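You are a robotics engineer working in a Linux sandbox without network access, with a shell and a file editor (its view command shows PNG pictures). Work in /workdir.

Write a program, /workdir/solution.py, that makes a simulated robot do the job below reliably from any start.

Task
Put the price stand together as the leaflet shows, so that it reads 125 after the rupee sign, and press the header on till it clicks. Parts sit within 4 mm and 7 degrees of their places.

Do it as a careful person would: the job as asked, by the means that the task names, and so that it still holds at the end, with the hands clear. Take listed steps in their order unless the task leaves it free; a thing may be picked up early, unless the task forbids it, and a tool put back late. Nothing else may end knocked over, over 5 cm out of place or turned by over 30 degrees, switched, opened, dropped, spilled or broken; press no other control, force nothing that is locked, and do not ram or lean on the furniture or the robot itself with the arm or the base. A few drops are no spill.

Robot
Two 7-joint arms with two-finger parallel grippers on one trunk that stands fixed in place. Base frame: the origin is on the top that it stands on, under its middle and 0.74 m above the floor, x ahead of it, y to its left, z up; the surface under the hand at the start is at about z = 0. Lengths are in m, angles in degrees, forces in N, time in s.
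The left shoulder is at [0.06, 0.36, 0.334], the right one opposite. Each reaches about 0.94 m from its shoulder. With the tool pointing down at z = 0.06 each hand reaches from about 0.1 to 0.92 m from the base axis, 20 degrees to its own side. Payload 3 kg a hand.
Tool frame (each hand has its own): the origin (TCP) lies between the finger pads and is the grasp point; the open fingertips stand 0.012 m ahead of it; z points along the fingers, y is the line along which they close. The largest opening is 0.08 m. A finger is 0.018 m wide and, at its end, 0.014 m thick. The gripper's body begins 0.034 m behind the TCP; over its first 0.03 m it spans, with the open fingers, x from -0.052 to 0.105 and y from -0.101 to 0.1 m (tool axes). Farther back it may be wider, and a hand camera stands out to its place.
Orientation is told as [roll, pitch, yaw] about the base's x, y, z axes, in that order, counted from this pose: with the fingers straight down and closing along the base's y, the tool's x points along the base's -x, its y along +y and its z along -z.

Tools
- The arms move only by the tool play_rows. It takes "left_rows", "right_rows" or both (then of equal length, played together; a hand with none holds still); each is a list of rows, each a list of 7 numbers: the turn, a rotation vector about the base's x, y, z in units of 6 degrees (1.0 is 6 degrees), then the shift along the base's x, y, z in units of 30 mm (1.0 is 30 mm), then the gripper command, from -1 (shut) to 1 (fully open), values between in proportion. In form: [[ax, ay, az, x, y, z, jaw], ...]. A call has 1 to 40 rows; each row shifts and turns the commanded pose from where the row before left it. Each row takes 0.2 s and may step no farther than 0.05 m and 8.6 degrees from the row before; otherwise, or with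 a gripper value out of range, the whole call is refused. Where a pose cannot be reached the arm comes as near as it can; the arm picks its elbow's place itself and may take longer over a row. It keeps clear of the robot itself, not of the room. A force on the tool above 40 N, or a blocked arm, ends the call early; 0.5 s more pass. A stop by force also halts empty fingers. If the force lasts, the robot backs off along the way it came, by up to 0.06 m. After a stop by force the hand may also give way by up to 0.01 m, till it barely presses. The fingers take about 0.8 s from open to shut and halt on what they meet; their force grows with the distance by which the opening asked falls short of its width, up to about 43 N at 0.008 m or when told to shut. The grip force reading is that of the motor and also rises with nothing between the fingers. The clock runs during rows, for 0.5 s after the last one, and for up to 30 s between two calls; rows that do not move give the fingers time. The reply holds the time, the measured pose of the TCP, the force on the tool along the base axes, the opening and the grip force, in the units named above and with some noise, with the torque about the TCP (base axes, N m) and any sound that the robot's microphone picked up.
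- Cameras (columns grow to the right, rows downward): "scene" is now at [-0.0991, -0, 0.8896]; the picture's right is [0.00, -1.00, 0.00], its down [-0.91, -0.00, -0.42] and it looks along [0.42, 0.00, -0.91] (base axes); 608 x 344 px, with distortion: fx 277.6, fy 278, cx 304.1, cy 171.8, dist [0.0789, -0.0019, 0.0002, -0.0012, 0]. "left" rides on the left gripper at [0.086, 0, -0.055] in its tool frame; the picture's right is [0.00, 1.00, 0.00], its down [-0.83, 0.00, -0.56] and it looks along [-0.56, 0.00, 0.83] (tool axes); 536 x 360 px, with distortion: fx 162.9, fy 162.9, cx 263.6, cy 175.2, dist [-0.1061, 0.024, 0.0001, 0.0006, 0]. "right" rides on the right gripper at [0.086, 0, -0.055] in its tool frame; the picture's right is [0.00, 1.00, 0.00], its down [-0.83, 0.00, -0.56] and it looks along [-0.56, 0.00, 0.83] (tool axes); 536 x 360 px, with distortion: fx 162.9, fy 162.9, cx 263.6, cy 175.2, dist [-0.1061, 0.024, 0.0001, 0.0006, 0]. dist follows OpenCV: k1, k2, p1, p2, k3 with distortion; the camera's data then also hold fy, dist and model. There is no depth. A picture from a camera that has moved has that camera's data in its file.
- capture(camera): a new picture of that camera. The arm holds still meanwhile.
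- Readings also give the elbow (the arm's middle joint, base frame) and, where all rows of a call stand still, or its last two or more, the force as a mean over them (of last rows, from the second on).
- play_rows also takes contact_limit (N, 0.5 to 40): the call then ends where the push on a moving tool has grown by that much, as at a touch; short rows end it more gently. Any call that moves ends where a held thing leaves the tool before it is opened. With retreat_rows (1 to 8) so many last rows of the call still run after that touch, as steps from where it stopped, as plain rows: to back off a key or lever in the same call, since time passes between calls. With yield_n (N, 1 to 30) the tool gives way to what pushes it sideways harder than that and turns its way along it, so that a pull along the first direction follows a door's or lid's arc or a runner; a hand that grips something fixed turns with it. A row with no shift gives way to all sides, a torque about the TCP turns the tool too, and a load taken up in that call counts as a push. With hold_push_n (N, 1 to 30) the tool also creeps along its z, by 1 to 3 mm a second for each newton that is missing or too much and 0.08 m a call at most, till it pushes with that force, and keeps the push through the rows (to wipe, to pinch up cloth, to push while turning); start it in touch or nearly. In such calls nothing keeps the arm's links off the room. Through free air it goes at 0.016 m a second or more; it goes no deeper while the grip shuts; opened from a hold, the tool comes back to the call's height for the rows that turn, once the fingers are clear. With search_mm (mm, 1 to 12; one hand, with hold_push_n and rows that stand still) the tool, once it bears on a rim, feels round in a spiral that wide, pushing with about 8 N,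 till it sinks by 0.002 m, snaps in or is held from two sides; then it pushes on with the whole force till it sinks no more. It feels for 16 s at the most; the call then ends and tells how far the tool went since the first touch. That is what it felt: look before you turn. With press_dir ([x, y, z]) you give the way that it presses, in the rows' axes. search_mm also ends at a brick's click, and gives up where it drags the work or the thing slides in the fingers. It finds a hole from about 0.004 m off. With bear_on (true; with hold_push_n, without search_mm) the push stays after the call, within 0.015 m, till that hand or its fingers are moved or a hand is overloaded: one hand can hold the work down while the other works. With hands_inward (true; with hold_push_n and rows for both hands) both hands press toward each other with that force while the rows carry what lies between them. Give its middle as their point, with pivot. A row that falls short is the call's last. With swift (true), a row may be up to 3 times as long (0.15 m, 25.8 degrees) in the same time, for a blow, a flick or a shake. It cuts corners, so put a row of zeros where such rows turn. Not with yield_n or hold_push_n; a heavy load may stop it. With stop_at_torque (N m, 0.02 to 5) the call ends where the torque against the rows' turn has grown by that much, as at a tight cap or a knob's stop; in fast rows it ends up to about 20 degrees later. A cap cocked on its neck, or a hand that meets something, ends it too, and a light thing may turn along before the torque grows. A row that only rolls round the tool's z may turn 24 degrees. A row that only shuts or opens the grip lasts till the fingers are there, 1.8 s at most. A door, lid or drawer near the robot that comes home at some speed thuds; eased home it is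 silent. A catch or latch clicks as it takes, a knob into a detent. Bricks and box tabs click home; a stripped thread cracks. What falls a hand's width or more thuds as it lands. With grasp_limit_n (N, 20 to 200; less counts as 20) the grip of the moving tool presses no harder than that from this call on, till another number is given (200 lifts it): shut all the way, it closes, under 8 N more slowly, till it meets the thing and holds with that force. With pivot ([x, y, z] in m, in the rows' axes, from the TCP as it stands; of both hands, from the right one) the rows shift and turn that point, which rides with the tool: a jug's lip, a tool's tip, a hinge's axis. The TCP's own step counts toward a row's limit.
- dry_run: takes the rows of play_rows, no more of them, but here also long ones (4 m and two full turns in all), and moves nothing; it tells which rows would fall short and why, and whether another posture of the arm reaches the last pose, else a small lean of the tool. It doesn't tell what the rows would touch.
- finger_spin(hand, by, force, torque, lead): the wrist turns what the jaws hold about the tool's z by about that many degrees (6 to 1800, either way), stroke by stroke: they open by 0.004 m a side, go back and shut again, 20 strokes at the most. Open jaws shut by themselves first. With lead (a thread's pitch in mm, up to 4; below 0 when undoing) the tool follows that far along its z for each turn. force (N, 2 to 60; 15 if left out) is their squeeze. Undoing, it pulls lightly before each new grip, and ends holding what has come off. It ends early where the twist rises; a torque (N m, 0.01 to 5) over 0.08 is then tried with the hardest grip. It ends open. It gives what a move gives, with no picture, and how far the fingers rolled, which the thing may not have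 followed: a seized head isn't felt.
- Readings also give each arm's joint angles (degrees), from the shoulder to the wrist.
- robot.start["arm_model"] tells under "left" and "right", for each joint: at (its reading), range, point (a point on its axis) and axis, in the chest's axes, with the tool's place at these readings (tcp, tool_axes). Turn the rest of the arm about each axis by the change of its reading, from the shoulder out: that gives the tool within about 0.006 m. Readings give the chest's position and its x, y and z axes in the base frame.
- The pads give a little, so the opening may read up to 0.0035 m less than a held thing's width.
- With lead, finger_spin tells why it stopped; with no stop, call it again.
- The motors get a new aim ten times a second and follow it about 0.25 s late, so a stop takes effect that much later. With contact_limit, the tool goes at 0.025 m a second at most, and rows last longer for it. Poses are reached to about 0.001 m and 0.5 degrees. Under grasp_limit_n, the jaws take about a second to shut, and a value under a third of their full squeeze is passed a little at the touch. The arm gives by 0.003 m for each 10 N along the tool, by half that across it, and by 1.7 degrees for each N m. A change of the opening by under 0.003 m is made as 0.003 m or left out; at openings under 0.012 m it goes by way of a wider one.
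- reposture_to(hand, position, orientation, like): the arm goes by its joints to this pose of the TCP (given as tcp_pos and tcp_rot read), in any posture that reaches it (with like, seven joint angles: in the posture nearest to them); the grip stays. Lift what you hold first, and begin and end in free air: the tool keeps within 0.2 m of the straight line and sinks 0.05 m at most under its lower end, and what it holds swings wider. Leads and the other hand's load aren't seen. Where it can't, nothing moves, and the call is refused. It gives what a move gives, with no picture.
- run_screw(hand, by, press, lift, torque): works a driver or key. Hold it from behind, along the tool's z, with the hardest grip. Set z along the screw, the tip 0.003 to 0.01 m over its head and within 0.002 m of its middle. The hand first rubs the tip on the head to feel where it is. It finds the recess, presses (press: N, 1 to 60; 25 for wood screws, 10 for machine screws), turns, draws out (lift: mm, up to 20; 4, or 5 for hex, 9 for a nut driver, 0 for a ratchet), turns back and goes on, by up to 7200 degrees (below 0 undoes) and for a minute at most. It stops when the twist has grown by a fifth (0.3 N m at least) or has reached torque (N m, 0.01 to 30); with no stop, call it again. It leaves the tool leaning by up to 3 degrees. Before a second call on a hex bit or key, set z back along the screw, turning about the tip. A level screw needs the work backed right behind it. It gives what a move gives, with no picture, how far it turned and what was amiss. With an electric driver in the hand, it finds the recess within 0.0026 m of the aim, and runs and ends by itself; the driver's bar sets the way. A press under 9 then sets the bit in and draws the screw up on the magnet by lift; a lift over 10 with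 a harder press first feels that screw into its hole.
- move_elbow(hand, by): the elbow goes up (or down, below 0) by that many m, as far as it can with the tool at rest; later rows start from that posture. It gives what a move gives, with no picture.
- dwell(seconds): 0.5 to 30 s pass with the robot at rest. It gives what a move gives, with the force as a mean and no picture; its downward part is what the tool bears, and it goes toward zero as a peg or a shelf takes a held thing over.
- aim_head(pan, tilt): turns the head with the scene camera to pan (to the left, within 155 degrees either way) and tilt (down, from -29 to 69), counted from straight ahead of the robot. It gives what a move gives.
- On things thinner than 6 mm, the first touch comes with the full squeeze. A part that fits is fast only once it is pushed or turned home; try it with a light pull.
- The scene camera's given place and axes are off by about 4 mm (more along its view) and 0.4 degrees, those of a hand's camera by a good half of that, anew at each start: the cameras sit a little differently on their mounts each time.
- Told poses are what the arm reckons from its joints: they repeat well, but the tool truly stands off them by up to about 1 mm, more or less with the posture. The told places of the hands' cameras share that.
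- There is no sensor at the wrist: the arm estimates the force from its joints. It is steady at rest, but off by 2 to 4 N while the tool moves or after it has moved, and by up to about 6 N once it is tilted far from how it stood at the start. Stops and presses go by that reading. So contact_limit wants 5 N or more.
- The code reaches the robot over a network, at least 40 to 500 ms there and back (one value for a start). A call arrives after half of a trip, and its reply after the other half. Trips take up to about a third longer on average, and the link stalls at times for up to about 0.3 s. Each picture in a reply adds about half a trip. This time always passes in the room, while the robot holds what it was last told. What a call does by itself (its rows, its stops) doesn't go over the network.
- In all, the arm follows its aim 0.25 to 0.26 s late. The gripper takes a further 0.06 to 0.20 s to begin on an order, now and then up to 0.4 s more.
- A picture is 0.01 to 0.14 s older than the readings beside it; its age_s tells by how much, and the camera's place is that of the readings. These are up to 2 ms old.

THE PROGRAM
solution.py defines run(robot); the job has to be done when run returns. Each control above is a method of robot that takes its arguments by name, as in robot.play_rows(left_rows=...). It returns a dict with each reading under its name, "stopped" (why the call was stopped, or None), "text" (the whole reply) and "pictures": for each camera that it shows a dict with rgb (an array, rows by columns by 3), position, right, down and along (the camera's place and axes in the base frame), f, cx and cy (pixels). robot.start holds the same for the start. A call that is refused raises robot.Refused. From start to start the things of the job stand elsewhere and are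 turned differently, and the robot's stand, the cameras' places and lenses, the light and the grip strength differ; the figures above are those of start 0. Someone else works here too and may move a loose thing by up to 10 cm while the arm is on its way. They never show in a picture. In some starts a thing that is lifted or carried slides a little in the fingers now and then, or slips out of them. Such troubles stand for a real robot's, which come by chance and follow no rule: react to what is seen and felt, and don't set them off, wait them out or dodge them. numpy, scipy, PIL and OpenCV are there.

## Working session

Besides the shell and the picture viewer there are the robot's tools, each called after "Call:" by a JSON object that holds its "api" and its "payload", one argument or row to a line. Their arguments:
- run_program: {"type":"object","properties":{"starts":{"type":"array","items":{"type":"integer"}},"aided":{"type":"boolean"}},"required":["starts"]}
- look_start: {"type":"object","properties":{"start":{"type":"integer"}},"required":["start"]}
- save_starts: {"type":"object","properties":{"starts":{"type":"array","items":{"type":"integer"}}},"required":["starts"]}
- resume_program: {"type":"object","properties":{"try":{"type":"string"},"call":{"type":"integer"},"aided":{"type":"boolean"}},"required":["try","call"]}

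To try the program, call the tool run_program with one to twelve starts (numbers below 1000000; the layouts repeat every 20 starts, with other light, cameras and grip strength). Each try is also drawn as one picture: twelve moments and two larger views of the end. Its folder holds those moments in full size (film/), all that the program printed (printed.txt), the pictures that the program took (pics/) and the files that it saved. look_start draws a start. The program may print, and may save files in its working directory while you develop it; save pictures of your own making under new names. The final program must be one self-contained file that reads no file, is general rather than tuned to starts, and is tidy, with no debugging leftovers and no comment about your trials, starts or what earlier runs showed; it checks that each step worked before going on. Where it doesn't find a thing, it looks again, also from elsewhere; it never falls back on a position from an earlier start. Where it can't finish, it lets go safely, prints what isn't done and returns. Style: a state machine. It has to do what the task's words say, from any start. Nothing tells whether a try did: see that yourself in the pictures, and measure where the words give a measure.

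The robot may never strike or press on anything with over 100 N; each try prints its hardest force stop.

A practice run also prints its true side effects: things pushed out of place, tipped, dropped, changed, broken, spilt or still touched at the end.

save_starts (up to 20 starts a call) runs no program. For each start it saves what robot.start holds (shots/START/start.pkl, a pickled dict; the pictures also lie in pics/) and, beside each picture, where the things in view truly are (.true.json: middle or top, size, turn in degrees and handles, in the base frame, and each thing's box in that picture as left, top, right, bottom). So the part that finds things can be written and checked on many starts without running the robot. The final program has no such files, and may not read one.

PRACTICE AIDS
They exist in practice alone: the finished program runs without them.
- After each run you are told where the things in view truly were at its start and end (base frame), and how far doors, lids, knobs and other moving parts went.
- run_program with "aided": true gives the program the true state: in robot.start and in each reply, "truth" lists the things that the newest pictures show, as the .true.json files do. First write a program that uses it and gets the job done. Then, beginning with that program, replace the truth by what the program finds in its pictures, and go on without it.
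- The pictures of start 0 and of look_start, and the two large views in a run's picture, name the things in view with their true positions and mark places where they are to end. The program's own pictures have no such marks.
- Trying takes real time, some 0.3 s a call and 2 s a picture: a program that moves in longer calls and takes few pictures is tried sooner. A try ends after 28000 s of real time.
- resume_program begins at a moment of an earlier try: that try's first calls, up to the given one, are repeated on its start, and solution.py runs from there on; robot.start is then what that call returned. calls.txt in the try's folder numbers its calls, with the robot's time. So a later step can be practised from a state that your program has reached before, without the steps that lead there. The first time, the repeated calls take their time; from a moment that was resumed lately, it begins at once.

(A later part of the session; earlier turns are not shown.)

```bash
cd /workdir && wc -l dev/p*.py && cat dev/p5_job.py | sed -n 1,420p
```

```text
   92 dev/p1_geo.py
  165 dev/p2_arm.py
  171 dev/p3_model.py
  313 dev/p4_vision.py
  126 dev/p4b_search.py
  826 dev/p5_job.py
   13 dev/pics.py
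 1706 total
# ---------------------------------------------------------------- the job

ORDER = ["stem", "frame", "rupee", "1", "2", "5", "header"]
LOOK_OUTS = [[(0.30, 0.02, 0), (0.32, 0.13, 45), (0.30, 0.03, 90), (0.30, 0.11, 150)],   # x, y across, yaw
             [(0.40, 0.25, 90), (0.28, 0.18, 60), (0.24, -0.02, 60)],
             [(0.38, 0.0, 0), (0.38, 0.05, 130), (0.34, 0.24, 120)]]
# Aims that are tried in turn at a rim: along the fingers' closing line, which is seen best, and across it.
AIMS = [(0.0, 0.0)] + sorted(itertools.product(span(1.2 * MM, 0.6 * MM), span(2.1 * MM, 0.7 * MM)),
                             key=lambda aim: np.hypot(1.6 * aim[0], aim[1]))
SHIFTS = [pose(yaw=angle)[:3, 0] * length for length in (0.016, 0.029, 0.042, 0.06, 0.08, 0.10)
          for angle in range(0, 360, 30)]
# Searches in turn: how far a fallen part is thought to have got, and where the hand circles, from where it fell.
SEARCHES = [(0.07, (0, 0, 0)), (0.035, (0.02, 0.02, 0)), (0.14, (0, -0.1, 0)), (0.15, (0, 0.1, 0))]
MOST_SHIFT = 0.043      # how far a holder may be slid in all
NO_WAY = 6.0            # the cost of a step for which there is no grip


LEANS = range(-32, 33, 8)


def top_grips(height, offsets):
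    """Grips from above across a thing's depth, in its own axes, each with its cost."""
    return [(hand_pose((0, offset, height), yaw, lean), abs(offset) / (max(offsets) or 1))
            for yaw, offset, lean in itertools.product((90, -90), offsets, LEANS)]


def side_grips(heights, tips):
    """Grips across a lying part's width, with the fingertips so far past its middle; the first are the best."""
    return [(pose(yaw=yaw) @ hand_pose((tip - 0.012, 0, height), 0, 90 + lean) @ pose(yaw=roll),
             abs(lean) / 32 + 50 * abs(height - heights[0]) + 150 * (tips[0] - tip) + roll / 250)
            for yaw, roll, height, tip, lean in itertools.product((0, 180), (0, 180), heights, tips, LEANS)]


def rail_grips():
    """Grips across the height of the lying header's rail, off its middle to leave room for the other hand."""
    return [(pose(yaw=yaw) @ hand_pose((-0.0155, end * along, 0.0127), 0, 90) @ pose(yaw=roll), 10 * along)
            for yaw, roll, end, along in itertools.product((0, 180), (90, -90), (1, -1), (0.055, 0.07))]


class Kind:
    """How a thing may be gripped; for a part also where it goes, how deep it enters and how hard it is pushed."""

    def __init__(self, thickness, grips, turns=(0,), carrier=None, seat=(0, 0, 0), depth=0.0, pushes=()):
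        self.thickness, self.grips, self.turns = thickness, grips, turns
        self.carrier, self.seat, self.depth, self.pushes = carrier, pose(seat), depth, pushes

    def place(self):
        return self.carrier.pose() @ self.seat


TILE_GRIPS = top_grips(0.066, (0, 0.008, -0.008))
FOOT = Kind(0.0336, top_grips(0.038, (0,)), (0, 90))
LYING = {"stem": Kind(0.020, side_grips((0.03, 0.02, 0.04), (0.004, 0.0, -0.004)), (0, 90)),
         "frame": Kind(0.030, side_grips((0.008, 0.004), (0.006, 0.0, -0.006))),
         "header": Kind(0.0253, rail_grips()),
         **dict.fromkeys(POCKETS, Kind(0.0437, side_grips((0.022, 0.012, 0.032), (0.005, 0.0005, -0.0015))))}


class Plan:
    """A grip in the part's own axes, with the part counted as turned so much at its holder and in its seat."""

    def __init__(self, grip, turn_from, turn_to, cost):
        self.grip, self.turn_from, self.turn_to, self.cost = grip, pose(yaw=turn_from), pose(yaw=turn_to), cost


class Job:
    def __init__(self, robot):
        self.robot = robot
        self.arm, self.idle = Arm(robot, "left"), Arm(robot, "right")
        self.roots = self.foot, self.board, self.rack = make_foot(), make_board(), make_rack()
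        self.parts = {part.name: part for part in (make_stem(), make_frame(), make_header())}
        for name, part in self.parts.items():
            part.put(self.board, pose(BOARD_SEATS[name]), ON_RIB if name == "header" else IN_HOLDER)
        self.tiles = [make_tile("tile") for _ in RACK_SEATS]
        for tile, seat in zip(self.tiles, RACK_SEATS):
            tile.put(self.rack, pose(seat), IN_HOLDER)
        stem, frame, header = self.parts.values()
        self.bodies = [*self.roots, stem, frame, header, *self.tiles]
        self.homes = {body: (body.parent, body.seat, body.play) for body in self.bodies}
        self.kinds = {
            "stem": Kind(0.020, top_grips(0.073, (0,)), (0, 90, 180, 270), self.foot, (0, 0, 0.0142), 0.0318, (20, 30)),
            "frame": Kind(0.014, top_grips(0.068, (0, 0.0482, -0.0482)), (0,), stem, (0, 0, 0.0648), 0.0202, (20, 30)),
            "header": Kind(0.004, top_grips(0.050, (0, 0.02, -0.02, 0.04, -0.04)), (0, 180), frame, (0, 0, 0.078),
                           0.020, (25, 32, 39))}
        for name, across in POCKETS.items():
            self.kinds[name] = Kind(0.005, TILE_GRIPS, (0,), frame, (0, across, 0.028), 0.050, (9, 14))
        self.todo = list(ORDER)
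        self.views = []
        self.plan = self.gripped = self.arranged_for = self.last_seen = self.taken_up = None
        self.other_hand = []        # its shapes, while it holds a part out
        self.pressed_home = False
        self.counts = {}
        self.slid = {root: np.zeros(3) for root in self.roots}
        self.dead_ends = set()      # (arm, kind) for which no grip was in reach

    @property
    def part(self):
        return self.parts[self.todo[0]]

    @property
    def kind(self):
        return self.kinds[self.todo[0]]

    def count(self, what, most):
        """Count a repeat within the present step, and give up after too many."""
        key = len(self.todo), what
        self.counts[key] = self.counts.get(key, 0) + 1
        if self.counts[key] > most:
            raise Trouble(f"{what} did not succeed")
        return self.counts[key]

    def scene(self):
        return [body for body in self.bodies if body.known()] + self.other_hand

    def family(self, root):
        return [body for body in self.scene() if root in body.chain()]

    def load(self):
        return [body for body in self.scene() if body.held()]

    def tiles_read(self):
        return all(name in self.parts for name in POCKETS)

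    def source(self):
        """The thing on the table that is needed next, besides the foot."""
        return self.part.chain()[-1] if self.tiles_read() else self.rack

    def astray(self):
        return self.source() not in self.roots

    def travel(self):
        return OFFER + 0.16 if self.other_hand else TRAVEL

    def over_seat(self, height, aside=0.0, across=0.0):
        """The hand's pose that has the held part this high over its seat."""
        return self.kind.place() @ self.plan.turn_to @ pose((aside, across, height)) @ inv(self.part.in_parent())

    def height_over_seat(self):
        return (inv(self.kind.place()) @ self.part.pose())[2, 3]

    # ---- room for the hand

    def room(self, tool, opening=None, skip=()):
        """The gap between the hand at this pose, with what it holds, and everything else."""
        fingers = make_fingers(self.arm.width if opening is None else opening)
        movers = [(HAND, tool), (fingers, tool)] + [(body, body.pose(tool)) for body in self.load()]
        others = [(body, body.pose()) for body in self.scene() if not body.held() and body not in skip]
        return min(gap(*mover, *other) for mover in movers for other in others + [(MAST, pose()), (TABLE_TOP, pose())])

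    def base_room(self, tool):
        """How far the gripper's body stays from the axes of both arms' bases."""
        rim = carry(tool, [(x, y, z) for x in (-0.035, 0.035) for y in (-0.1, -0.05, 0, 0.05, 0.1)
                           for z in (-0.04, -0.1)] + [(0.105, 0, -0.06)])
        return min(norm(rim[:, :2] - arm.shoulder[:2], axis=1).min() for arm in (self.arm, self.idle))

    def clear_of(self, tool):
        """The same pose, raised till the hand has room."""
        while self.room(tool) < 0.007 and tool[2, 3] < self.travel():
            tool = shifted(tool, (0, 0, 0.005))
        return tool

    def off_shoulders(self, tool):
        while self.base_room(tool) < 0.14:
            tool = shifted(tool, (0.01, 0, 0))
        return tool

    def gate(self, tool):
        """The pose at travel height from which the hand comes down to this one, clear of the shoulders."""
        return self.off_shoulders(raised(tool, self.travel()))

    def rise(self):
        if self.arm.pose[2, 3] < self.travel() - 0.01:
            clear = self.clear_of(shifted(self.arm.pose, (0, 0, 0.025)))
            self.arm.go(clear, self.gate(clear))

    def home_in(self, goal, tip, within):
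        """Small steps land at random: repeat them till a point of the tool is truly over its place."""
        for step in range(12):
            miss = difference(self.arm.pose @ pose(tip), goal @ pose(tip))
            if norm(miss[:2]) < within and abs(miss[2]) < 2.5 * MM and norm(miss[3:]) < (0.35 + 0.02 * step) * DEG:
                break
            within *= 1.06
            share = 1.0 if norm(miss[:2]) > 1.2 * MM else 0.75
            turn = miss[3:] * (norm(miss[3:]) > 0.25 * DEG)
            change = np.r_[share * miss[:2], miss[2] + 1.5 * MM * (step % 2), turn]
            if not self.arm.move(advanced(self.arm.pose @ pose(tip), change) @ inv(pose(tip)), step=0.003,
                                 contact_limit=6):
                return False
        return True

    # ---- looking

    def snap(self):
        return View(self.arm, self.robot.capture(camera=self.arm.side)["pictures"][self.arm.side])

    def look(self, *places):
        """Take a picture from each of these poses, or from where the hand is."""
        for place in places or [None]:
            if place is not None:
                self.arm.go(place)
            self.views.append(self.snap())
            if self.load():
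                self.follow_slide()

    def note_grip(self, astray):
        """See how the part lies in the fingers before it is lifted."""
        part = self.part
        self.views, part.play = [self.snap()], LOOSELY_KNOWN if astray else JUST_GRIPPED
        fit(self.views, [part], self.scene(), (6, 4, 2.5, 1.5))
        self.gripped = part.in_parent()
        part.put(self.arm, self.gripped, LOOSELY_KNOWN if astray else IN_FINGERS, part.pivot[:3, 3])

    def follow_slide(self):
        """See whether the held part has sunk between the pads; if so, the older views no longer hold."""
        part, view, scene = self.part, self.views[-1], self.scene()
        off_centre, loose = abs(part.pivot[1, 3]) > 0.012, part.play is LOOSELY_KNOWN
        start, rolls = part.in_parent() if loose else self.gripped, span(20, 1.0) if off_centre else (0.0,)
        scores, seats = scan(view, part, scene, start, np.arange(-2, 34, 0.5) * MM, rolls)
        moves = np.array([norm(difference(part.in_parent(), seat) * (1, 1, 1, 0.05, 0.05, 0.05)) for seat in seats])
        if scores.max() > scores[moves <= max(moves.min(), 1.5 * MM)].max() + 0.06:
            seat = seats[scores.argmax()]
            part.put(self.arm, seat, LOOSELY_KNOWN if off_centre or loose else IN_FINGERS, inv(seat)[:3, 3])
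            self.views = [view]

    def locate(self, root):
        """Find a thing in the present views: where it was, or else, if it stands on the table, anywhere."""
        scene = [body for body in self.bodies if body.known() or root in body.chain()] + self.other_hand

        def attempt(place, reaches=(6, 4, 2.5, 1.5)):
            return trial(self.views, root, scene, place, root.play, reaches)

        quality, place = attempt(root.pose(), (2.5, 1.5)) if root.known() else (0, None)
        if quality < 0.88 and root.known():
            quality, place = max((quality, place), attempt(root.pose()), key=lambda result: result[0])
        if root not in self.roots:
            if quality >= root.least_support:
                root.put(None, place, ASTRAY, root.middle[:3, 3])
            return quality >= root.least_support
        if quality < 0.75:
            middle = heading(root.pose()) if root.known() else (-7 if root is self.foot else 0)
            others = [body.pose()[:3, 3] for body in self.roots if body is not root and body.known()]
            places = likely_places(self.views, root, middle + np.arange(-45, 46, 3), self.load())
            trials = [attempt(place) for place in places
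                      if all(norm(place[:3, 3] - other) > 0.06 for other in others)]
            quality, place = max(trials + [(quality, place)], key=lambda result: result[0])
        if quality >= 0.7:
            root.put(None, pose((*place[:2, 3], 0), heading(place)), ON_TABLE)
        return quality >= 0.7

    def track(self, *roots):
        """Bring these things, with all that they carry, and the held part up to date."""
        for root in roots:
            if not self.locate(root):
                return False
            if self.arm.mount_doubt[0, 0] > (1.5 * MM) ** 2:       # this camera's first use
                fit(self.views, [root], self.scene(), (6, 4, 2.5, 1.5))
        fit(self.views, sum((self.family(root) for root in roots), self.load()), self.scene())
        return True

    def still_there(self, root):
        """Track a thing. False if it is not found, or if it has been moved."""
        before = root.pose()
        return self.track(root) and distance(before, root.pose()) < 0.01

    def circle(self, at):
        """Poses all round a point that the arm can hold, with the camera turned toward it."""
        leaflet, tools = pose((self.rack.pose()[0, 3] + 0.1, 0, 0), pitch=27), []
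        for turn in (70, 20, -30, -80, -130):
            tool = pose((*at[:2], 0), self.arm.bearing(at) + self.arm.sign * turn) @ hand_pose((-0.03, 0, 0.17), 0)
            tool = self.clear_of(self.off_shoulders(tool))
            while gap(HAND, tool, LEAFLET, leaflet) < 0.01 or gap(make_fingers(0.08), tool, LEAFLET, leaflet) < 0.01:
                tool = shifted(tool, (0, 0, 0.01))
            if self.arm.strain(tool) < 1 and self.arm.can_follow(self.gate((tools + [tool])[0]), *tools, tool):
                tools.append(tool)
        return tools

    def face_view(self, tiles):
        """A pose that the arm can reach from which the fronts of all these tiles show well."""
        faces = np.array([tile.pose() @ pose((0, 0, 0.03)) for tile in tiles])
        middle = pose(faces[:, :3, 3].mean(0), heading(faces[0]))
        choices = []
        for yaw, back, side, height in itertools.product(range(-90, 91, 30), (0.0, 0.03, 0.06, 0.09, 0.12),
                                                         (0.0, 0.05, 0.1), (0.1, 0.13, 0.16, 0.2)):
            tool = middle @ hand_pose((-back, -np.sign(yaw) * side, height), yaw)
            camera = tool @ self.arm.told_mount
            rays = faces[:, :3, 3] - camera[:3, 3]
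            local = rays @ camera[:3, :3]
            framed = (np.abs(local[:, 0]) < 1.3 * local[:, 2]) & (np.abs(local[:, 1] / local[:, 2] + 0.33) < 0.57)
            if framed.all() and self.arm.strain(tool) < 1 and self.base_room(tool) > 0.1:
                choices.append((-((rays @ middle[:3, 0]) / norm(rays, axis=1) ** 2).min(), tool))
        roomy = (tool for _, tool in sorted(choices, key=lambda choice: choice[0]) if self.room(tool) > 0.02)
        return next((tool for tool in itertools.islice(roomy, 12) if self.arm.can_follow(self.gate(tool), tool)), None)

    def signs_on(self, tiles):
        """Look at these tiles from the front: their scores for each sign, or None if they cannot be seen."""
        tool = self.face_view(tiles)
        if tool is None:
            return None
        self.views = []
        self.look(self.gate(tool), tool)
        found = self.track(tiles[0].chain()[-1]) or bool(self.other_hand)
        scores = np.array([read_sign(self.views, tile, self.scene()) for tile in tiles])
        self.rise()
        return scores * found

    # ---- planning

    def plans(self, arm, thing, kind, seating=True, most_strain=1.02):
        """The grips with which an arm might take a thing, and seat it too, the easiest first."""
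        found, opening, lying = [], kind.thickness + 0.02, kind in LYING.values()
        for turn, (grip, grip_cost) in itertools.product((0, 90) if 90 in kind.turns else (0,), kind.grips):
            pick = thing.pose() @ pose(yaw=turn) @ grip
            if tilt(pick) > 45 or arm.strain(pick) > most_strain or self.base_room(pick) < 0.065:
                continue
            for turn_to in kind.turns if seating and not lying else (0,):
                place = arm.offering(grip)[0] if lying else kind.place() @ pose(yaw=turn_to) @ grip if seating else pick
                swing = abs(arm.wrist_turn(pick) - arm.wrist_turn(place)) * (not lying)
                strain = max(arm.strain(tool) for tool in (pick, self.gate(pick), self.gate(place), place))
                cramp = max(0.0, 0.115 - min(self.base_room(pick), self.base_room(place)))
                cost = (grip_cost + max(tilt(pick), tilt(place)) / 16 + swing / 150
                        + 6 * max(0.0, strain - 0.85) + 60 * cramp)
                if strain <= most_strain and swing <= 165:
                    found.append((Plan(grip, turn, turn_to, cost), pick, place))
        return (plan for plan, pick, place in sorted(found, key=lambda entry: entry[0].cost)
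                if gap(HAND, plan.grip, thing, pose()) > 0.002 and gap(make_fingers(opening), plan.grip, thing, pose()) > 0
                and self.room(pick, opening, [thing]) > (0.0005 if lying else 0.004)
                and self.room(place, opening, [thing] + self.other_hand) > 0.0005
                and (not lying or self.can_pass(arm, plan.grip, kind.thickness)))

    def hold_out(self, tool, in_hand, opening):
        """Count the part as standing in the other hand, which has this pose."""
        self.part.put(None, tool @ in_hand, ASTRAY, self.part.middle[:3, 3])
        self.other_hand = [make_hand(), make_fingers(opening)]
        for shape in self.other_hand:
            shape.put(None, tool, ASTRAY)

    def can_pass(self, giver, grip, opening):
        """Whether the other arm would find a grip on the part that this one holds out."""
        with unchanged([self, self.part]):
            self.hold_out(giver.offering(grip)[1], pose((0, 0, -0.005)) @ inv(grip), opening)
            return self.least_cost(self.idle if giver is self.arm else self.arm, self.part, self.kind) < NO_WAY

    def least_cost(self, arm, thing, kind, **limits):
        best = next(self.plans(arm, thing, kind, **limits), None)
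        return min(best.cost, NO_WAY - 1) if best else NO_WAY

    def first_in_reach(self, thing, kind, shift=None):
        """The easiest grip that the arm can follow through a shift, to the other hand or to the part's seat."""
        for plan in itertools.islice(self.plans(self.arm, thing, kind, shift is None), 14):
            pick = thing.pose() @ plan.turn_from @ plan.grip
            above = shifted(pick, (0, 0, 0.045))
            margin = [shifted(pick, (-0.003, side, -0.002)) for side in (-0.003, 0.003)]
            if shift is not None:
                onward = [shifted(pick, shift), shifted(above, shift)]
                if self.room(onward[0], kind.thickness + 0.02, self.family(thing.chain()[-1])) < 0.004:
                    continue
            elif kind in LYING.values():
                onward = [above, self.gate(above), *self.arm.offering(plan.grip)]
            else:
                place = kind.place() @ plan.turn_to @ plan.grip
                onward = [above, self.gate(above), self.gate(place), shifted(place, (0, 0, 0.06)), place]
            if self.arm.can_follow(self.gate(above), above, *margin, *onward):
                return plan
        return None

    def outlook(self, names):
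        """The cost of each of these steps in turn for the better arm, with some reach to spare."""
        costs = []
        with unchanged(self.bodies):
            for name in names:
                part, kind = self.parts[name], self.kinds[name]
                if part.known() and part.parent is not None:
                    costs.append(min(self.least_cost(arm, part, kind, most_strain=0.98)
                                     for arm in (self.arm, self.idle)))
                part.put(kind.carrier, kind.seat, IN_SOCKET)
        return np.array(costs)

    def rated_shifts(self, root, names):
        """The ways to move a thing over the table, each with the costs of these steps afterwards, the best first."""
        others = [(body, body.pose()) for body in self.roots if body is not root and body.known()]
        others += [(MAST, np.eye(4))] + [(ARM_BASE, pose(arm.shoulder * (1, 1, 0))) for arm in (self.arm, self.idle)]
        deepest = max(root.pose()[0, 3], self.rack.pose()[0, 3] + 0.05)       # the leaflet stands behind
        rated = []
        for shift in SHIFTS:
            place, far = shifted(root.pose(), shift), norm(self.slid[root] + shift) > MOST_SHIFT
            allowed = place[0, 3] <= deepest if root is self.foot else not far
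            if allowed and all(gap(root, shifted(root.pose(), share * shift), *other)
                               >= min(0.008, gap(root, root.pose(), *other)) for other in others for share in (0.5, 1)):
                with unchanged([root]):
                    root.put(None, place, ON_TABLE)
                    costs = self.outlook(names)
                rated.append((costs.sum() + 20 * norm(shift) + far, costs, shift))
        return [entry[1:] for entry in sorted(rated, key=lambda entry: entry[0])]

    # ---- gripping and pushing

    def take_hold(self, thing, kind, plan):
        """Come down on a thing, looking on the way, and grip it. False if it was not there to be gripped."""
        root = thing.chain()[-1]

        def above(height, aside=0.0):
            tool = thing.pose() @ plan.turn_from @ plan.grip
            up = np.cross(tool[:3, 1], np.cross((0, 0, 1), tool[:3, 1]))
            return shifted(tool, height * up / norm(up) + aside * tool[:3, 1])

        self.arm.set_opening(max(0.06, kind.thickness + 0.026))
        self.views = []
        self.look(self.gate(above(0.045)))
        if not self.still_there(root):
            return False
        aside = 0.03 * max((1, -1), key=lambda sign: self.base_room(above(0.06, 0.03 * sign)))
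        self.look(self.clear_of(above(0.06, aside)), self.clear_of(above(0.035)))
        if not self.still_there(root) or support(self.views[-2:], thing, self.scene()) < thing.least_support:
            return False
        self.arm.grip(kind.thickness + 0.02)
        if kind in LYING.values():      # on till the fingertips touch what the part lies on
            self.arm.move(above(0.005), step=0.005, contact_limit=8) and self.arm.move(above(-0.005), step=0.001, contact_limit=6)
            down = self.arm.pose[2, 3] < above(0.0035)[2, 3]
        else:
            down = self.arm.move(above(0), step=0.005, contact_limit=8) and self.home_in(above(0), (0, 0, 0), 0.6 * MM)
```

```bash
cd /workdir && sed -n 420,830p dev/p5_job.py
```

```text
            down = self.arm.move(above(0), step=0.005, contact_limit=8) and self.home_in(above(0), (0, 0, 0), 0.6 * MM)
        if not down:
            self.arm.go(above(0.04))
            return False
        self.arm.grip(0)
        if abs(self.arm.width - kind.thickness) > 0.003:
            self.let_go(kind)
            return False
        return True

    def count_as_held(self):
        """The pads have centred the part between them; along them it lies as it was seen."""
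        seen = inv(self.part.pose() @ self.plan.turn_from @ self.plan.grip) @ self.arm.pose
        grip = self.plan.grip @ nudge(difference(pose(), seen) * (1, 0, 1, 0, 1, 0))
        self.gripped = inv(grip)
        self.part.put(self.arm, self.gripped, IN_FINGERS, grip[:3, 3])
        self.arm.laden, self.pressed_home = True, False

    def let_go(self, kind):
        self.arm.laden = False
        self.arm.grip(kind.thickness + 0.016)
        self.arm.go(shifted(self.arm.pose, (0, 0, 0.04)), step=0.01)

    def shift_thing(self, root, shift):
        """Carry the bare foot by its socket, or drag a holder by a part that stands in it. False if out of reach."""
        handles = [root] if root is self.foot else [part for part in self.family(root) if part is not root]
        lift = np.array([0, 0, 0.012 if root is self.foot else 0.0])
        for handle in sorted(handles, key=lambda part: abs(np.cross(difference(root.pose(), part.pose())[:3], shift)[2])):
            kind = FOOT if handle is root else self.kinds["1" if handle in self.tiles else handle.name]
            plan = self.first_in_reach(handle, kind, shift)
            if plan:
                if self.take_hold(handle, kind, plan):
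                    start = self.arm.pose
                    if self.arm.move(shifted(start, lift), step=0.002):
                        self.arm.move(shifted(self.arm.pose, shift), step=0.002, contact_limit=15)
                        self.arm.move(shifted(self.arm.pose, -1.1 * lift), step=0.002)
                    moved = difference(start, self.arm.pose)[:3] * (1, 1, 0)
                    root.put(None, shifted(root.pose(), moved), ON_TABLE)
                    self.slid[root] = self.slid[root] + moved
                    self.dead_ends.clear()
                    self.let_go(kind)
                return True
        return False

    def push_down(self, stages, force):
        """Along the seat's axis, by stages of (length, step), till the force has grown by so much."""
        down, rows = -self.kind.place()[:3, 2], []
        for length, step in stages:
            count = max(1, int(np.ceil(length / step)))
            rows += [self.arm.row(np.r_[down * max(length, 0) / count, 0, 0, 0])] * count
        self.arm.play(rows, contact_limit=force)

    def draw_out(self):
        """Lift the held part along the seat's axis till it is well over the rim."""
        length = self.kind.depth + 0.02 - self.height_over_seat()
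        self.arm.go(shifted(self.arm.pose, length * self.kind.place()[:3, 2]), step=0.005)

    # ---- the states; each returns the next

    def begin(self):
        self.arm.draw_in()
        self.idle.park()
        self.arm.reach_in()
        return self.survey

    def swap_arms(self):
        self.count("changing hands", 6)
        self.rise()
        self.arm.park()
        self.arm, self.idle = self.idle, self.arm
        self.arm.reach_in()
        return self.survey

    def survey(self):
        """Find the foot and the holder that is needed next, from further look-outs if need be."""
        self.count("looking round", 14)
        self.rise()
        needed = [self.foot] + ([] if self.load() or self.astray() else [self.source()])
        if not self.load():
            self.arm.set_opening(0.08)
        self.views = []
        across = -self.arm.sign
        for look_outs in LOOK_OUTS:
            self.look(*[hand_pose((x, 0.03 + across * y, TRAVEL + 0.02), across * yaw) for x, y, yaw in look_outs])
            if self.track(*needed):
                for root in self.roots:
                    if not root.known():
                        self.locate(root)
                return self.carry if self.load() else self.choose
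        if self.load():
            raise Trouble("the foot was not found")
        return self.swap_arms

    def read_tiles(self):
        """Tell the tiles in the holder apart."""
        self.count("reading the tiles", 4)
        scores = self.signs_on(self.tiles)
        if scores is None:
            return self.swap_arms
        names = {list(SIGNS)[sign]: self.tiles[row] for row, sign in zip(*linear_sum_assignment(-scores))
                 if scores[row, sign] > 0.6}
        if any(name not in names for name in POCKETS):
            return self.survey
        for name, tile in names.items():
            tile.name = name
        self.parts.update(names)
        return self.choose

    def arrange(self):
        """Move the bare foot if some part could not be brought to it where it stands."""
        blocked = (self.outlook(ORDER) == NO_WAY).sum() if self.todo == ORDER else 0
        if blocked and self.count("placing the foot", 12) < 7:
            shifts = [shift for costs, shift in self.rated_shifts(self.foot, ORDER)
                      if (costs == NO_WAY).sum() < blocked]
            if shifts:
                return self.survey if any(self.shift_thing(self.foot, shift) for shift in shifts[:3]) else self.swap_arms
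        self.arranged_for = self.foot.pose()
        return self.choose

    def choose(self):
        """Settle on an arm and a grip for the next part."""
        if not self.tiles_read():
            return self.read_tiles
        if self.arranged_for is None or distance(self.arranged_for, self.foot.pose()) > 0.01:
            return self.arrange
        if not self.source().known():
            return self.search if self.astray() else self.swap_arms
        self.count("planning", 24)
        self.rise()
        ways = [(self.kind, self.pick)] + [(LYING[self.todo[0]], self.take_up)] * self.astray()
        for kind, state in ways:
            own, other = (NO_WAY if (arm, kind) in self.dead_ends else self.least_cost(arm, self.part, kind)
                          for arm in (self.arm, self.idle))
            if other < NO_WAY and (own == NO_WAY or other + 1.2 < own):
                return self.swap_arms
            self.plan = self.first_in_reach(self.part, kind) if own < NO_WAY else None
            if self.plan:
                return state
            self.dead_ends.add((self.arm, kind))
            if other < NO_WAY:
                return self.swap_arms
        return self.search if self.astray() else self.make_room

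    def make_room(self):
        """Slide the holder a little, to where an arm can take the next part."""
        self.count("making room", 6)
        holder, name = self.source(), self.todo[0]
        for_other_arm = []
        for _, shift in self.rated_shifts(holder, [name])[:12]:
            with unchanged([holder]):
                holder.put(None, shifted(holder.pose(), 0.85 * shift), ON_TABLE)
                helps = self.first_in_reach(self.part, self.kind) is not None
                if self.least_cost(self.idle, self.part, self.kind) < NO_WAY:
                    for_other_arm.append(shift)
            if helps and self.shift_thing(holder, shift):
                return self.survey
        if not for_other_arm:
            raise Trouble("no arm can reach the next part")
        return self.survey if self.idle.parked and self.shift_thing(holder, for_other_arm[0]) else self.swap_arms

    def pick(self):
        """Grip the part from above: in its holder, where it has landed or, to press it again, in its seat."""
        attempt, astray = self.count("picking up", 8), self.astray()
        seated = self.part.parent is self.kind.carrier
        if not self.take_hold(self.part, self.kind, self.plan):
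            return self.search if astray or (attempt % 2 == 0 and not seated) else self.survey
        self.count_as_held()
        if seated:
            return self.press
        self.note_grip(astray)
        self.arm.go(shifted(self.arm.pose, (0, 0, 0.025)), step=0.005)
        return self.carry

    def carry(self):
        self.rise()
        seated = self.over_seat(0)
        if distance(self.arranged_for, self.foot.pose()) > 0.01 and not self.arm.can_follow(self.gate(seated), seated):
            return self.put_back
        self.arm.go(self.gate(seated), step=0.025)
        self.views = []
        self.look()
        return self.align if self.still_there(self.foot) else self.survey

    def align(self):
        """Look at the part and its seat together: from both sides, then from just over the rim."""
        self.count("lining up", 2 * len(AIMS))
        mouth = self.kind.depth
        for height, aside in ((0.03, 0.03), (0.022, -0.03)):
            self.look(self.clear_of(self.over_seat(mouth + height, aside)))
            if not self.still_there(self.foot):
                return self.survey
        self.arm.go(self.clear_of(self.over_seat(mouth + 0.022)))
        free = self.arm.move(self.over_seat(mouth + 0.007), step=0.004, contact_limit=6)
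        self.look()
        if not self.still_there(self.foot):
            return self.survey
        if free and len(self.views) >= 3:
            return self.insert
        self.draw_out()
        return self.align

    def insert(self):
        """Feed the part in gently. If it lands on the rim, look again and try the next aim."""
        mouth, attempt = self.kind.depth, self.count("fitting the part", len(AIMS))
        goal = self.over_seat(mouth + 0.003, *AIMS[attempt - 1])
        self.arm.sounds.clear()
        if self.home_in(goal, self.part.in_parent()[:3, 3], 0.25 * MM):
            self.push_down([(0.008, 0.001), (mouth - 0.008, 0.003), (0.009, 0.001)], 6)
        if self.todo[0] == "stem" and abs(self.height_over_seat() - mouth) < 0.004:
            self.arm.play([self.arm.row(np.zeros(6))] * 3, hold_push_n=10, search_mm=3, press_dir=[0, 0, -1])
        if self.height_over_seat() > 2.5 * MM:
            self.views = []
            self.look()
        if self.height_over_seat() < mouth - 0.005:
            return self.press
        self.draw_out()
        return self.align

    def press(self):
        """Push the part home: the header till it clicks, the others till they stand on the floor of their seats."""
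        clips = self.todo[0] == "header"

        def home():
            if clips:
                return any("snap" in sound or "click" in sound for sound in self.arm.sounds)
            return self.height_over_seat() < 2.5 * MM

        for k, force in enumerate(self.kind.pushes):
            if not home() or (k == 0 and self.part not in self.tiles):
                self.push_down([(max(self.height_over_seat(), 0) + 0.004 + 0.0005 * force, 0.001)], force)
        self.pressed_home = home() or (clips and self.height_over_seat() < 1.0 * MM)
        if self.pressed_home:
            return self.release
        self.draw_out()
        self.views = []
        return self.align

    def release(self):
        self.let_go(self.kind)
        return self.check

    def check(self):
        """See that the part sits in its place."""
        part, kind = self.part, self.kind
        part.put(kind.carrier, kind.seat, IN_POCKET if part in self.tiles else IN_SOCKET)
        self.arm.set_opening(0.07)
        start, front = self.arm.pose, kind.place()[:3, 0]
        self.views = []
        self.look(*[self.clear_of(shifted(start, aside * front)) for aside in (0.035, -0.04)])
        if not self.track(self.foot):
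            self.look(self.gate(start))
            if not self.track(self.foot):
                raise Trouble("the stand is no longer in view")
        rises = np.arange(-2, kind.depth / MM + 5, 0.5) * MM
        scores = sum(scan(view, part, self.scene(), kind.seat, -rises)[0] for view in self.views) / len(self.views)
        rise = rises[np.argmax(scores + 0.08 * (rises < 1.5 * MM))]
        part.put(kind.carrier, kind.seat @ pose((0, 0, rise * (rise > 2.5 * MM))), part.play)
        self.track(self.foot)
        if support(self.views, part, self.scene()) < part.least_support:
            return self.search
        if rise > 2.5 * MM or not self.pressed_home:
            self.plan.turn_from = self.plan.turn_to
            return self.pick
        self.todo.pop(0)
        self.dead_ends.clear()
        return self.choose if self.todo else self.finish

    def lost(self):
        """The part has left the fingers: it may have sunk into its seat, or else it has fallen."""
        self.count("holding on to the part", 4)
        place = self.part.pose()
        self.part.put(None, place, ASTRAY)
        self.let_go(self.kind)
        return self.check if norm((inv(self.kind.place()) @ place)[:2, 3]) < 0.004 else self.search

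    def search(self):
        """Look all round for a part that has fallen or is not where it should be."""
        attempt, part = self.count("finding the part", 8), self.part
        if part.known():
            self.last_seen = part.pose()
        part.put(None, None, ASTRAY)
        self.dead_ends.clear()
        self.arm.set_opening(0.08)
        self.rise()
        scatter, aside = SEARCHES[(attempt - 1) % len(SEARCHES)]
        tools = self.circle(self.last_seen[:3, 3] + aside)
        if len(tools) < 3:
            return self.swap_arms
        self.views = []
        self.look(self.gate(tools[0]), *tools)
        self.rise()
        for root in self.roots:
            if root.known() and norm(difference(root.pose(), self.last_seen)[:2]) < 0.2:
                self.track(root)
        part.put(*self.homes[part])
        at_home = trial(self.views, part, self.scene(), part.seat, part.play, (2, 1.5))[0] if part.known() else 0
        if at_home < 0.8:
            part.put(None, None, ASTRAY)
            quality, place = find_fallen(self.views, part, self.scene(), self.last_seen, scatter)
            if at_home > max(part.least_support + 0.12, quality - 0.12):
                part.put(*self.homes[part])
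            elif quality > part.least_support + 0.15:
                part.put(None, place, ASTRAY, part.middle[:3, 3])
        return self.choose

    def take_up(self):
        """Grip the lying part from the side and hold it out, upright, to the other hand."""
        self.count("taking up the fallen part", 6)
        if not self.take_hold(self.part, LYING[self.todo[0]], self.plan):
            return self.search
        self.count_as_held()
        self.taken_up = self.arm.pose, self.plan.grip, self.gripped
        self.arm.go(shifted(self.arm.pose, (0, 0, 0.025)), step=0.005)
        self.rise()
        self.arm.draw_in()
        self.arm.go(*self.arm.offering(self.plan.grip))
        self.hold_out(self.arm.pose, self.gripped, self.arm.width)
        self.arm, self.idle = self.idle, self.arm
        self.arm.unpark()
        self.rise()
        return self.take_over

    def take_over(self):
        """Take the part from the other hand. A tile that lay on its face may turn out to be upside down."""
        part, (picked_at, grip, gripped) = self.part, self.taken_up
        if part in self.tiles and grip[0, 2] < 0:
            scores = self.signs_on([part])
            if scores is not None and scores[0, list(SIGNS).index(part.name)] < 0.6:
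                self.taken_up = picked_at, grip, gripped @ part.middle @ pose(roll=180) @ inv(part.middle)
                return self.lay_back
        self.plan = self.first_in_reach(part, self.kind)
        if not (self.plan and any(self.take_hold(part, self.kind, self.plan) for _ in range(2))):
            return self.lay_back
        self.count_as_held()
        self.idle.laden, self.other_hand = False, []
        self.idle.grip(self.idle.width + 0.02)
        self.idle.go(self.idle.pose @ pose((0, 0, -0.06)), step=0.015)
        self.idle.go(self.idle.offering(grip)[0])
        self.idle.park()
        self.note_grip(True)
        return self.carry

    def lay_back(self):
        """The hand that holds the part out lays it down where it took it."""
        picked_at, grip, gripped = self.taken_up
        self.rise()
        self.arm.park()
        self.arm, self.idle, self.other_hand = self.idle, self.arm, []
        self.part.put(self.arm, gripped, IN_FINGERS)
        self.arm.go(self.arm.offering(grip)[0], self.gate(picked_at), shifted(picked_at, (0, 0, 0.025)))
        self.arm.move(picked_at, step=0.003, contact_limit=6)
        self.part.put(None, self.part.pose(), ASTRAY, self.part.middle[:3, 3])
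        self.let_go(LYING[self.todo[0]])
        return self.choose

    def back_off(self):
        self.count("getting clear", 3)
        self.arm.move(shifted(self.arm.pose, (0, 0, 0.03)), step=0.01)
        return self.lay_back if self.other_hand else self.survey

    def put_back(self):
        """Stand the held part back in its holder."""
        holder, seat, play = self.homes[self.part]
        tools = [holder.pose() @ seat @ self.plan.turn_from @ pose((*aim, 0)) @ inv(self.part.in_parent())
                 for aim in AIMS[:9]]
        self.rise()
        self.arm.go(self.gate(tools[0]))
        for tool in tools:
            self.arm.go(shifted(tool, (0, 0, 0.03)))
            self.arm.move(shifted(tool, (0, 0, -0.003)), step=0.003, contact_limit=6)
            if self.arm.pose[2, 3] < tool[2, 3] + 0.003:
                break
        self.part.put(holder, seat, play)
        self.let_go(self.kind)
        return self.survey

    def give_up(self):
        if self.other_hand:
            self.lay_back()
        elif self.load():
            self.put_back()
        self.rise()

    def finish(self):
        """Read the stand from the front, and leave it with the hands clear."""
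        self.rise()
        scores = self.signs_on([self.parts[name] for name in POCKETS])
        if scores is not None:
            print("The stand reads:", " ".join(list(SIGNS)[row.argmax()] if row.max() > 0.5 else "?" for row in scores))


def run(robot):
    job = Job(robot)
    state, failed = job.begin, False
    while state:
        try:
            state = state()
        except (Slipped, Bumped, Trouble, robot.Refused) as trouble:
            if failed or not job.todo:
                return
            if isinstance(trouble, Slipped):
                state = job.lost
            elif isinstance(trouble, Bumped):
                state = job.back_off
            else:
                print(f"Not done: {', '.join(job.todo)} ({trouble})")
                state, failed = job.give_up, True
```

```bash
cd /workdir && cat dev/p1_geo.py dev/p2_arm.py dev/p3_model.py
```

```text
"""Put the price stand together: stem, frame, the tiles for "rupee 1 2 5", then the header.

The hand cameras find the foot and the two holders by colour. Box models of the parts are
then fitted to the edges in the pictures, the held part and its seat together, and the part
is fed in under a force limit. The state machine in Job checks every step.
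"""
import contextlib
import itertools

import cv2
import numpy as np
from numpy.linalg import inv, norm
from scipy.optimize import linear_sum_assignment
from scipy.spatial.transform import Rotation

MM = 0.001
DEG = np.pi / 180


# ---------------------------------------------------------------- poses (4 x 4 matrices)

def pose(at=(0, 0, 0), yaw=0.0, pitch=0.0, roll=0.0):
    matrix = np.eye(4)
    matrix[:3, :3] = Rotation.from_euler("xyz", [roll, pitch, yaw], degrees=True).as_matrix()
    matrix[:3, 3] = at
    return matrix


FINGERS_DOWN = np.diag([-1.0, 1.0, -1.0, 1.0])


def hand_pose(at, yaw, lean=0.0):
    """Fingers down; a positive lean tips the hand toward the side of its camera."""
    return pose(at, yaw, -lean) @ FINGERS_DOWN


def nudge(change):
    """The pose for a shift and a rotation vector."""
    matrix = np.eye(4)
    matrix[:3, :3] = cv2.Rodrigues(np.asarray(change[3:], float))[0]
    matrix[:3, 3] = change[:3]
    return matrix


def shifted(matrix, by):
    return pose(by) @ matrix


def raised(matrix, height):
    """The same pose, at this height at least."""
    return shifted(matrix, (0, 0, max(0.0, height - matrix[2, 3])))


def difference(start, goal):
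    """Shift and rotation vector from one pose to another, in the base's axes."""
    turn = Rotation.from_matrix(goal[:3, :3] @ start[:3, :3].T).as_rotvec()
    return np.r_[goal[:3, 3] - start[:3, 3], turn]


def distance(start, goal):
    return norm(goal[:3, 3] - start[:3, 3])


def advanced(matrix, change):
    result = nudge(np.r_[0, 0, 0, change[3:]]) @ matrix
    result[:3, 3] = matrix[:3, 3] + change[:3]
    return result


def carry(matrix, points):
    return np.asarray(points) @ matrix[:3, :3].T + matrix[:3, 3]


def heading(matrix):
    """The turn about the vertical that is left when the tilt is taken out."""
    return np.degrees(np.arctan2(matrix[1, 0] - matrix[0, 1], matrix[0, 0] + matrix[1, 1]))


def tilt(tool):
    """How far the fingers are from pointing down."""
    return np.degrees(np.arccos(np.clip(-tool[2, 2], -1, 1)))


def wrap(angle, period=360.0):
    return (angle + period / 2) % period - period / 2


def spread(x, y, z, roll, pitch, yaw):
    """Standard deviations of a pose, given in millimetres and degrees."""
    return np.array([x * MM, y * MM, z * MM, roll * DEG, pitch * DEG, yaw * DEG])


# ---------------------------------------------------------------- the arms

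TRAVEL = 0.30       # height of the TCP between places
OFFER = 0.36        # height at which one hand holds a part out to the other
MOUNT_SPREAD = spread(2.5, 2.5, 4.0, 0.3, 0.3, 0.3)


class Trouble(Exception):
    """The job cannot go on."""


class Bumped(Exception):
    """The arm was stopped where nothing should have been in its way."""


class Slipped(Exception):
    """The part has left the fingers."""


def camera_pose(picture):
    matrix = pose(picture["position"])
    axes = np.array([picture["right"], picture["down"], picture["along"]]).T
    matrix[:3, :3] = Rotation.from_matrix(axes).as_matrix()
    return matrix


class Arm:
    """One arm with its gripper and its camera."""

    def __init__(self, robot, side):
        self.robot, self.side = robot, side
        self.sign = 1 if side == "left" else -1
        self.shoulder = np.add(robot.start["chest position"], robot.start["arm_model"][side]["point"][1])
        self.sounds = []
        self.note(robot.start)
        self.jaw = 1.0
        self.parked = self.laden = False
        self.told_mount = inv(self.pose) @ camera_pose(robot.start["pictures"][side])
        self.mount_error = np.zeros(6)
        self.mount_doubt = np.diag(MOUNT_SPREAD ** 2)

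    def note(self, reply):
        roll, pitch, yaw = reply[self.side + "_tcp_rot"]
        self.pose = pose(reply[self.side + "_tcp_pos"], yaw, pitch, roll) @ FINGERS_DOWN
        self.width = reply[self.side + "_width"]
        self.force = np.array(reply[self.side + "_contact_force"])
        self.stopped = reply["stopped"]
        self.sounds += [line for line in reply["text"].splitlines() if line.startswith("heard")]

    def row(self, change):
        return [float(v) for v in np.r_[change[3:] / (6 * DEG), change[:3] / 0.03, self.jaw]]

    def rows_through(self, goals, step, turn):
        """Rows along straight lines through these poses, no longer than step and turn."""
        rows, start = [], self.pose
        for goal in goals:
            stops, swing = [start, goal], self.wound(goal) - self.wound(start)
            if abs(swing) > 150:        # the short way round may lead past the wrist's stop
                stops.insert(1, advanced(start, np.r_[difference(start, goal)[:3], 0, 0, swing * DEG] / 2))
            for change in map(difference, stops, stops[1:]):
                count = int(np.ceil(max(norm(change[:3]) / step, norm(change[3:]) / (turn * DEG), 1e-3)))
                rows += [self.row(change / count)] * count
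            start = goal
        return rows

    def play(self, rows, **options):
        """False if the arm was stopped."""
        for first in range(0, len(rows), 40):
            self.note(self.robot.play_rows(**{self.side + "_rows": rows[first:first + 40]}, **options))
            if self.laden and (self.width < 0.002 or "left the tool" in str(self.stopped)):
                raise Slipped()
            if self.stopped:
                return False
        return True

    def move(self, *goals, step=0.035, turn=7.0, **options):
        """Go through these poses. False if the arm was stopped."""
        return self.play(self.rows_through(goals, step, turn), **options)

    def go(self, *goals, **options):
        """Go through free air."""
        if not self.move(*goals, **options):
            raise Bumped(self.stopped)

    def can_follow(self, *goals):
        rows = self.rows_through(goals, 0.05, 15.0)
        if len(rows) > 40:
            rows = self.rows_through(goals, 0.15, 40.0)
        try:
            return "every row is in reach" in self.robot.dry_run(**{self.side + "_rows": rows})["text"]
        except self.robot.Refused:
            return False

    def set_opening(self, width):
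        self.jaw = float(np.clip(width / 0.04 - 1, -1, 1))

    def grip(self, width):
        self.set_opening(width)
        for _ in range(2):
            if self.play([self.row(np.zeros(6))]):
                break

    def bearing(self, at):
        return np.degrees(np.arctan2(at[1] - self.shoulder[1], at[0] - self.shoulder[0]))

    def wrist_turn(self, tool):
        """About where the last joint stands with the elbow up."""
        return self.sign * wrap(heading(tool @ FINGERS_DOWN) - self.bearing(tool[:3, 3]))

    def wound(self, tool):
        """The hand's heading as the sum of the turns of shoulder and wrist."""
        return self.bearing(tool[:3, 3]) + self.sign * self.wrist_turn(tool)

    def strain(self, tool):
        """0 for a pose in the middle of the arm's range, 1 and more where it cannot be held."""
        flange = tool[:3, 3] - 0.207 * tool[:3, 2] - self.shoulder
        outward = flange - tool[:3, 2] * (flange @ tool[:3, 2])
        stretch = norm(flange - 0.088 * outward / norm(outward))
        return max(abs(stretch - 0.468) / 0.235, abs(self.wrist_turn(tool) + 20) / 130)

    def swing(self, bearing, radius, height):
        """Turn the whole arm about its shoulder, with the elbow up."""
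        at = self.shoulder + radius * np.array([np.cos(bearing * DEG), np.sin(bearing * DEG), 0])
        at[2] = height
        like = [-self.sign * bearing, -36 + 230 * (radius - 0.36), 0, 140, 0, 65, 0]
        self.note(self.robot.reposture_to(hand=self.side, position=[float(v) for v in at],
                                          orientation=[0.0, 0.0, float(bearing)], like=[float(v) for v in like]))
        if self.stopped:
            raise Bumped(self.stopped)

    def draw_in(self):
        """Up and toward the shoulder, away from whatever stands behind the work."""
        outward = self.pose[:3, 3] - self.shoulder
        outward[2] = 0
        high = shifted(raised(self.pose, 0.38), -0.02 * outward / norm(outward))
        near = shifted(high, -(norm(outward) - 0.40) * outward / norm(outward))
        self.go(high, near)

    def park(self):
        if not self.parked:
            self.draw_in()
            for bearing, radius, height in ((0, 0.36, 0.38), (65, 0.36, 0.38), (134, 0.46, 0.33)):
                self.swing(self.sign * bearing, radius, height)
            self.parked = True

    def unpark(self):
        for bearing in (65, 0) if self.parked else ():
            self.swing(self.sign * bearing, 0.36, 0.38)
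        self.parked = False

    def reach_in(self):
        """Bring the hand over the work."""
        self.unpark()
        self.swing(-self.sign * 55, 0.42, 0.36)

    def offering(self, grip):
        """For a part with this grip on its side: a pose ahead of the shoulder, and one that holds it out upright."""
        for across in (90, 45):
            turn = pose(yaw=-np.degrees(np.arctan2(grip[1, 2], grip[0, 2]))) @ shifted(grip, -grip[:3, 3])
            ready = pose((0.42, 0.36 * self.sign, OFFER + 0.02), -across * self.sign, 90) @ turn
            if self.strain(ready) < 1:
                break
        return ready, pose((0.38 if across == 90 else 0.44, 0.06 * self.sign, OFFER), -across * self.sign) @ turn


# ---------------------------------------------------------------- the things, as boxes
# A thing's origin is the middle of its underside; its front faces -x. Boxes are in
# millimetres: (x from, x to, y from, y to, z from, z to).

ON_TABLE = spread(15, 15, 1.0, 0.15, 0.15, 5.0)
ASTRAY = spread(3, 3, 3, 4.0, 4.0, 4.0)
IN_HOLDER = spread(0.5, 0.5, 0.2, 0.15, 0.4, 0.7)
ON_RIB = spread(0.5, 4.0, 0.2, 0.15, 0.4, 0.7)
IN_SOCKET = spread(0.4, 0.4, 0.3, 1.0, 0.7, 2.0)
IN_POCKET = spread(0.5, 0.5, 0.3, 0.3, 1.0, 1.0)
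JUST_GRIPPED = spread(0.2, 1.0, 0.3, 0.1, 0.3, 0.3)
IN_FINGERS = spread(0.2, 0.5, 1.5, 0.3, 0.3, 0.3)
LOOSELY_KNOWN = spread(0.2, 1.5, 2.0, 2.0, 0.3, 0.3)


CORNERS = np.array(list(itertools.product((0, 1), repeat=3)))
EDGES = np.array([(a, b) for a in range(8) for b in range(a) if np.abs(CORNERS[a] - CORNERS[b]).sum() == 1])


def corners(boxes):
    return boxes[:, np.arange(3), CORNERS]


def block(depth, width, bottom, top):
    return [(-depth / 2, depth / 2, -width / 2, width / 2, bottom, top)]


def mirrored(*boxes):
    return list(boxes) + [(a, b, -d, -c, e, f) for a, b, c, d, e, f in boxes]


def socket(outer, bottom, top):
    far, near = outer / 2, 10.35
    return ([(-far, -near, -far, far, bottom, top), (near, far, -far, far, bottom, top)]
            + mirrored((-near, near, near, far, bottom, top)))


class Body:
    """A rigid thing. Its pose is its seat in a parent (a body, an arm or the table) and a fitted error."""

    def __init__(self, name, rounding=0.0, hull=None, **boxes_by_colour):
        self.name = name
        self.colours = [colour for colour, boxes in boxes_by_colour.items() for _ in boxes]
        self.boxes = np.vstack(list(boxes_by_colour.values())).reshape(-1, 3, 2) * MM
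        self.hull = self.boxes if hull is None else np.reshape(hull, (-1, 3, 2)) * MM
        self.height = self.boxes[:, 2, 1].max()
        self.rounding = np.broadcast_to(rounding, len(self.boxes)) * MM       # of each box's edges
        self.middle = pose((0, 0, self.height / 2))
        self.least_support = 0.32 if "metal" in self.colours else 0.52      # metal mirrors what is behind it
        self.put(None, None, ON_TABLE)

    def put(self, parent, seat, play, pivot=(0, 0, 0)):
        self.parent, self.seat, self.play = parent, seat, play
        self.pivot = pose(pivot)
        self.error = np.zeros(6)

    def chain(self):
        """This body and those that carry it."""
        return [self] + (self.parent.chain() if isinstance(self.parent, Body) else [])

    def known(self):
        return all(body.seat is not None for body in self.chain())

    def held(self):
        return isinstance(self.parent, Arm)

    def in_parent(self):
        return self.seat @ self.pivot @ nudge(self.error) @ inv(self.pivot)

    def pose(self, tool=None):
        if self.held():
            return (self.parent.pose if tool is None else tool) @ self.in_parent()
        return self.in_parent() if self.parent is None else self.parent.pose() @ self.in_parent()


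@contextlib.contextmanager
def unchanged(things):
    """Try something out: afterwards these things are as they were."""
    kept = [dict(vars(thing)) for thing in things]
    try:
        yield
    finally:
        for thing, state in zip(things, kept):
            vars(thing).update(state)


def make_foot():
    return Body("foot", (5.5, 0, 0, 0, 0), dark=block(125.4, 125.4, 0, 14.6) + socket(33.6, 14.6, 45.5))


def make_stem():
    return Body("stem", 0.9, metal=block(19.6, 19.6, 0, 84.7))


def make_frame():
    plates = [(3, 7, -99, 99, 20.3, 78), (-7, 3, -99, 99, 20.3, 29), (-7, -3, -99, 99, 29, 33)]
    walls = block(6, 3.3, 29, 78) + mirrored((-3, 3, 46.55, 49.85, 29, 78), (-3, 3, 94.8, 99, 29, 78))
    lips = [(-7, -3, -5.5, 5.5, 33, 78)] + mirrored((-7, -3, 42.7, 53.7, 33, 78), (-7, -3, 90.9, 99, 33, 78))
    return Body("frame", 0.9, block(14, 198, 20.3, 78) + block(30, 30, 0, 20),
                red=plates + walls + lips + socket(30, 0, 20))


def make_header():
    return Body("header", 0.9, red=block(14, 197.8, 0, 25.3), yellow=block(4, 169.8, 25.3, 70.1))


def make_tile(name):
    return Body(name, white=block(4.8, 43.7, 0, 69.9))


def make_board():
    return Body("parts holder", wood=block(190.2, 219.8, 0, 17.9))


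def make_rack():
    return Body("tile holder", wood=[(-69.8, 0, -99.8, 99.8, 0, 16.8), (0, 69.8, -99.8, 99.8, 0, 39)])


def make_fingers(opening):
    inner = opening / 2 / MM
    return Body("fingers", robot=mirrored((-10, 10, inner - 0.5, inner + 15.5, -13, 12),
                                          (-11, 11, inner, inner + 22, -40, -6),
                                          (-12, 12, inner, inner + 28, -40, -14)))


def make_hand():
    return Body("hand", grey=[(-33, 33, -101, 101, -130, -34), (-52, 105, -30, 30, -100, -34)])


HAND = make_hand()
LEAFLET = Body("leaflet", white=[(0, 50, -1000, 1000, 0, 297)])
TABLE_TOP = Body("table", table=block(4000, 4000, -100, 0))
MAST = Body("mast", robot=block(110, 110, 0, 60) + block(90, 70, 60, 140) + block(50, 50, 140, 900))
ARM_BASE = Body("arm's base", robot=[(-150, 75, -75, 75, 0, 140), (-150, 30, -100, 100, 0, 140)])

BOARD_SEATS = {"stem": (-0.0681, 0, 0.006), "header": (-0.0102, 0, 0.018), "frame": (0.0648, 0, 0.018)}
RACK_SEATS = [(x, y, z) for x, z in ((-0.035, 0.008), (0.035, 0.030)) for y in (0.064, 0.0, -0.064)]
POCKETS = {"rupee": 0.0727, "1": 0.0242, "2": -0.0242, "5": -0.0727}


def cast(origin, rays, solids):
    """What the rays meet first among (pose, boxes) solids: ray length, running box number, face normal."""
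    nearest, number, normal = np.full(len(rays), np.inf), np.full(len(rays), -1), np.zeros((len(rays), 3))
    each, first = np.arange(len(rays)), 0
    for place, boxes in solids:
        local = rays @ place[:3, :3] + 1e-12
        cuts = (boxes - carry(inv(place), origin)[:, None])[None] / local[:, None, :, None]
        enters, leaves = np.minimum(cuts[..., 0], cuts[..., 1]), np.maximum(cuts[..., 0], cuts[..., 1])
        length = enters.max(2)
        length[(length > leaves.min(2)) | (length <= 0)] = np.inf
        box = length.argmin(1)
        axis = enters[each, box].argmax(1)
        closer = length[each, box] < nearest
        nearest[closer] = length[each, box][closer]
        number[closer] = first + box[closer]
        normal[closer] = (-np.sign(local[each, axis])[:, None] * place[:3, :3].T[axis])[closer]
        first += len(boxes)
    return nearest, number, normal


def gap(body, place, other, other_place):
    """The widest slab that parts two bodies along one of their axes; below 0 where they meet."""
    axes = np.vstack([place[:3, :3].T, other_place[:3, :3].T])
    spans = []
    for thing, where in ((body, place), (other, other_place)):
        half = np.diff(thing.boxes, axis=2)[..., 0] / 2
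        spans.append((carry(where, thing.boxes.mean(2)) @ axes.T, half @ np.abs(axes @ where[:3, :3]).T))
    (middle, reach), (other_middle, other_reach) = spans
    return (np.abs(middle[:, None] - other_middle) - reach[:, None] - other_reach).max(2).min()
```

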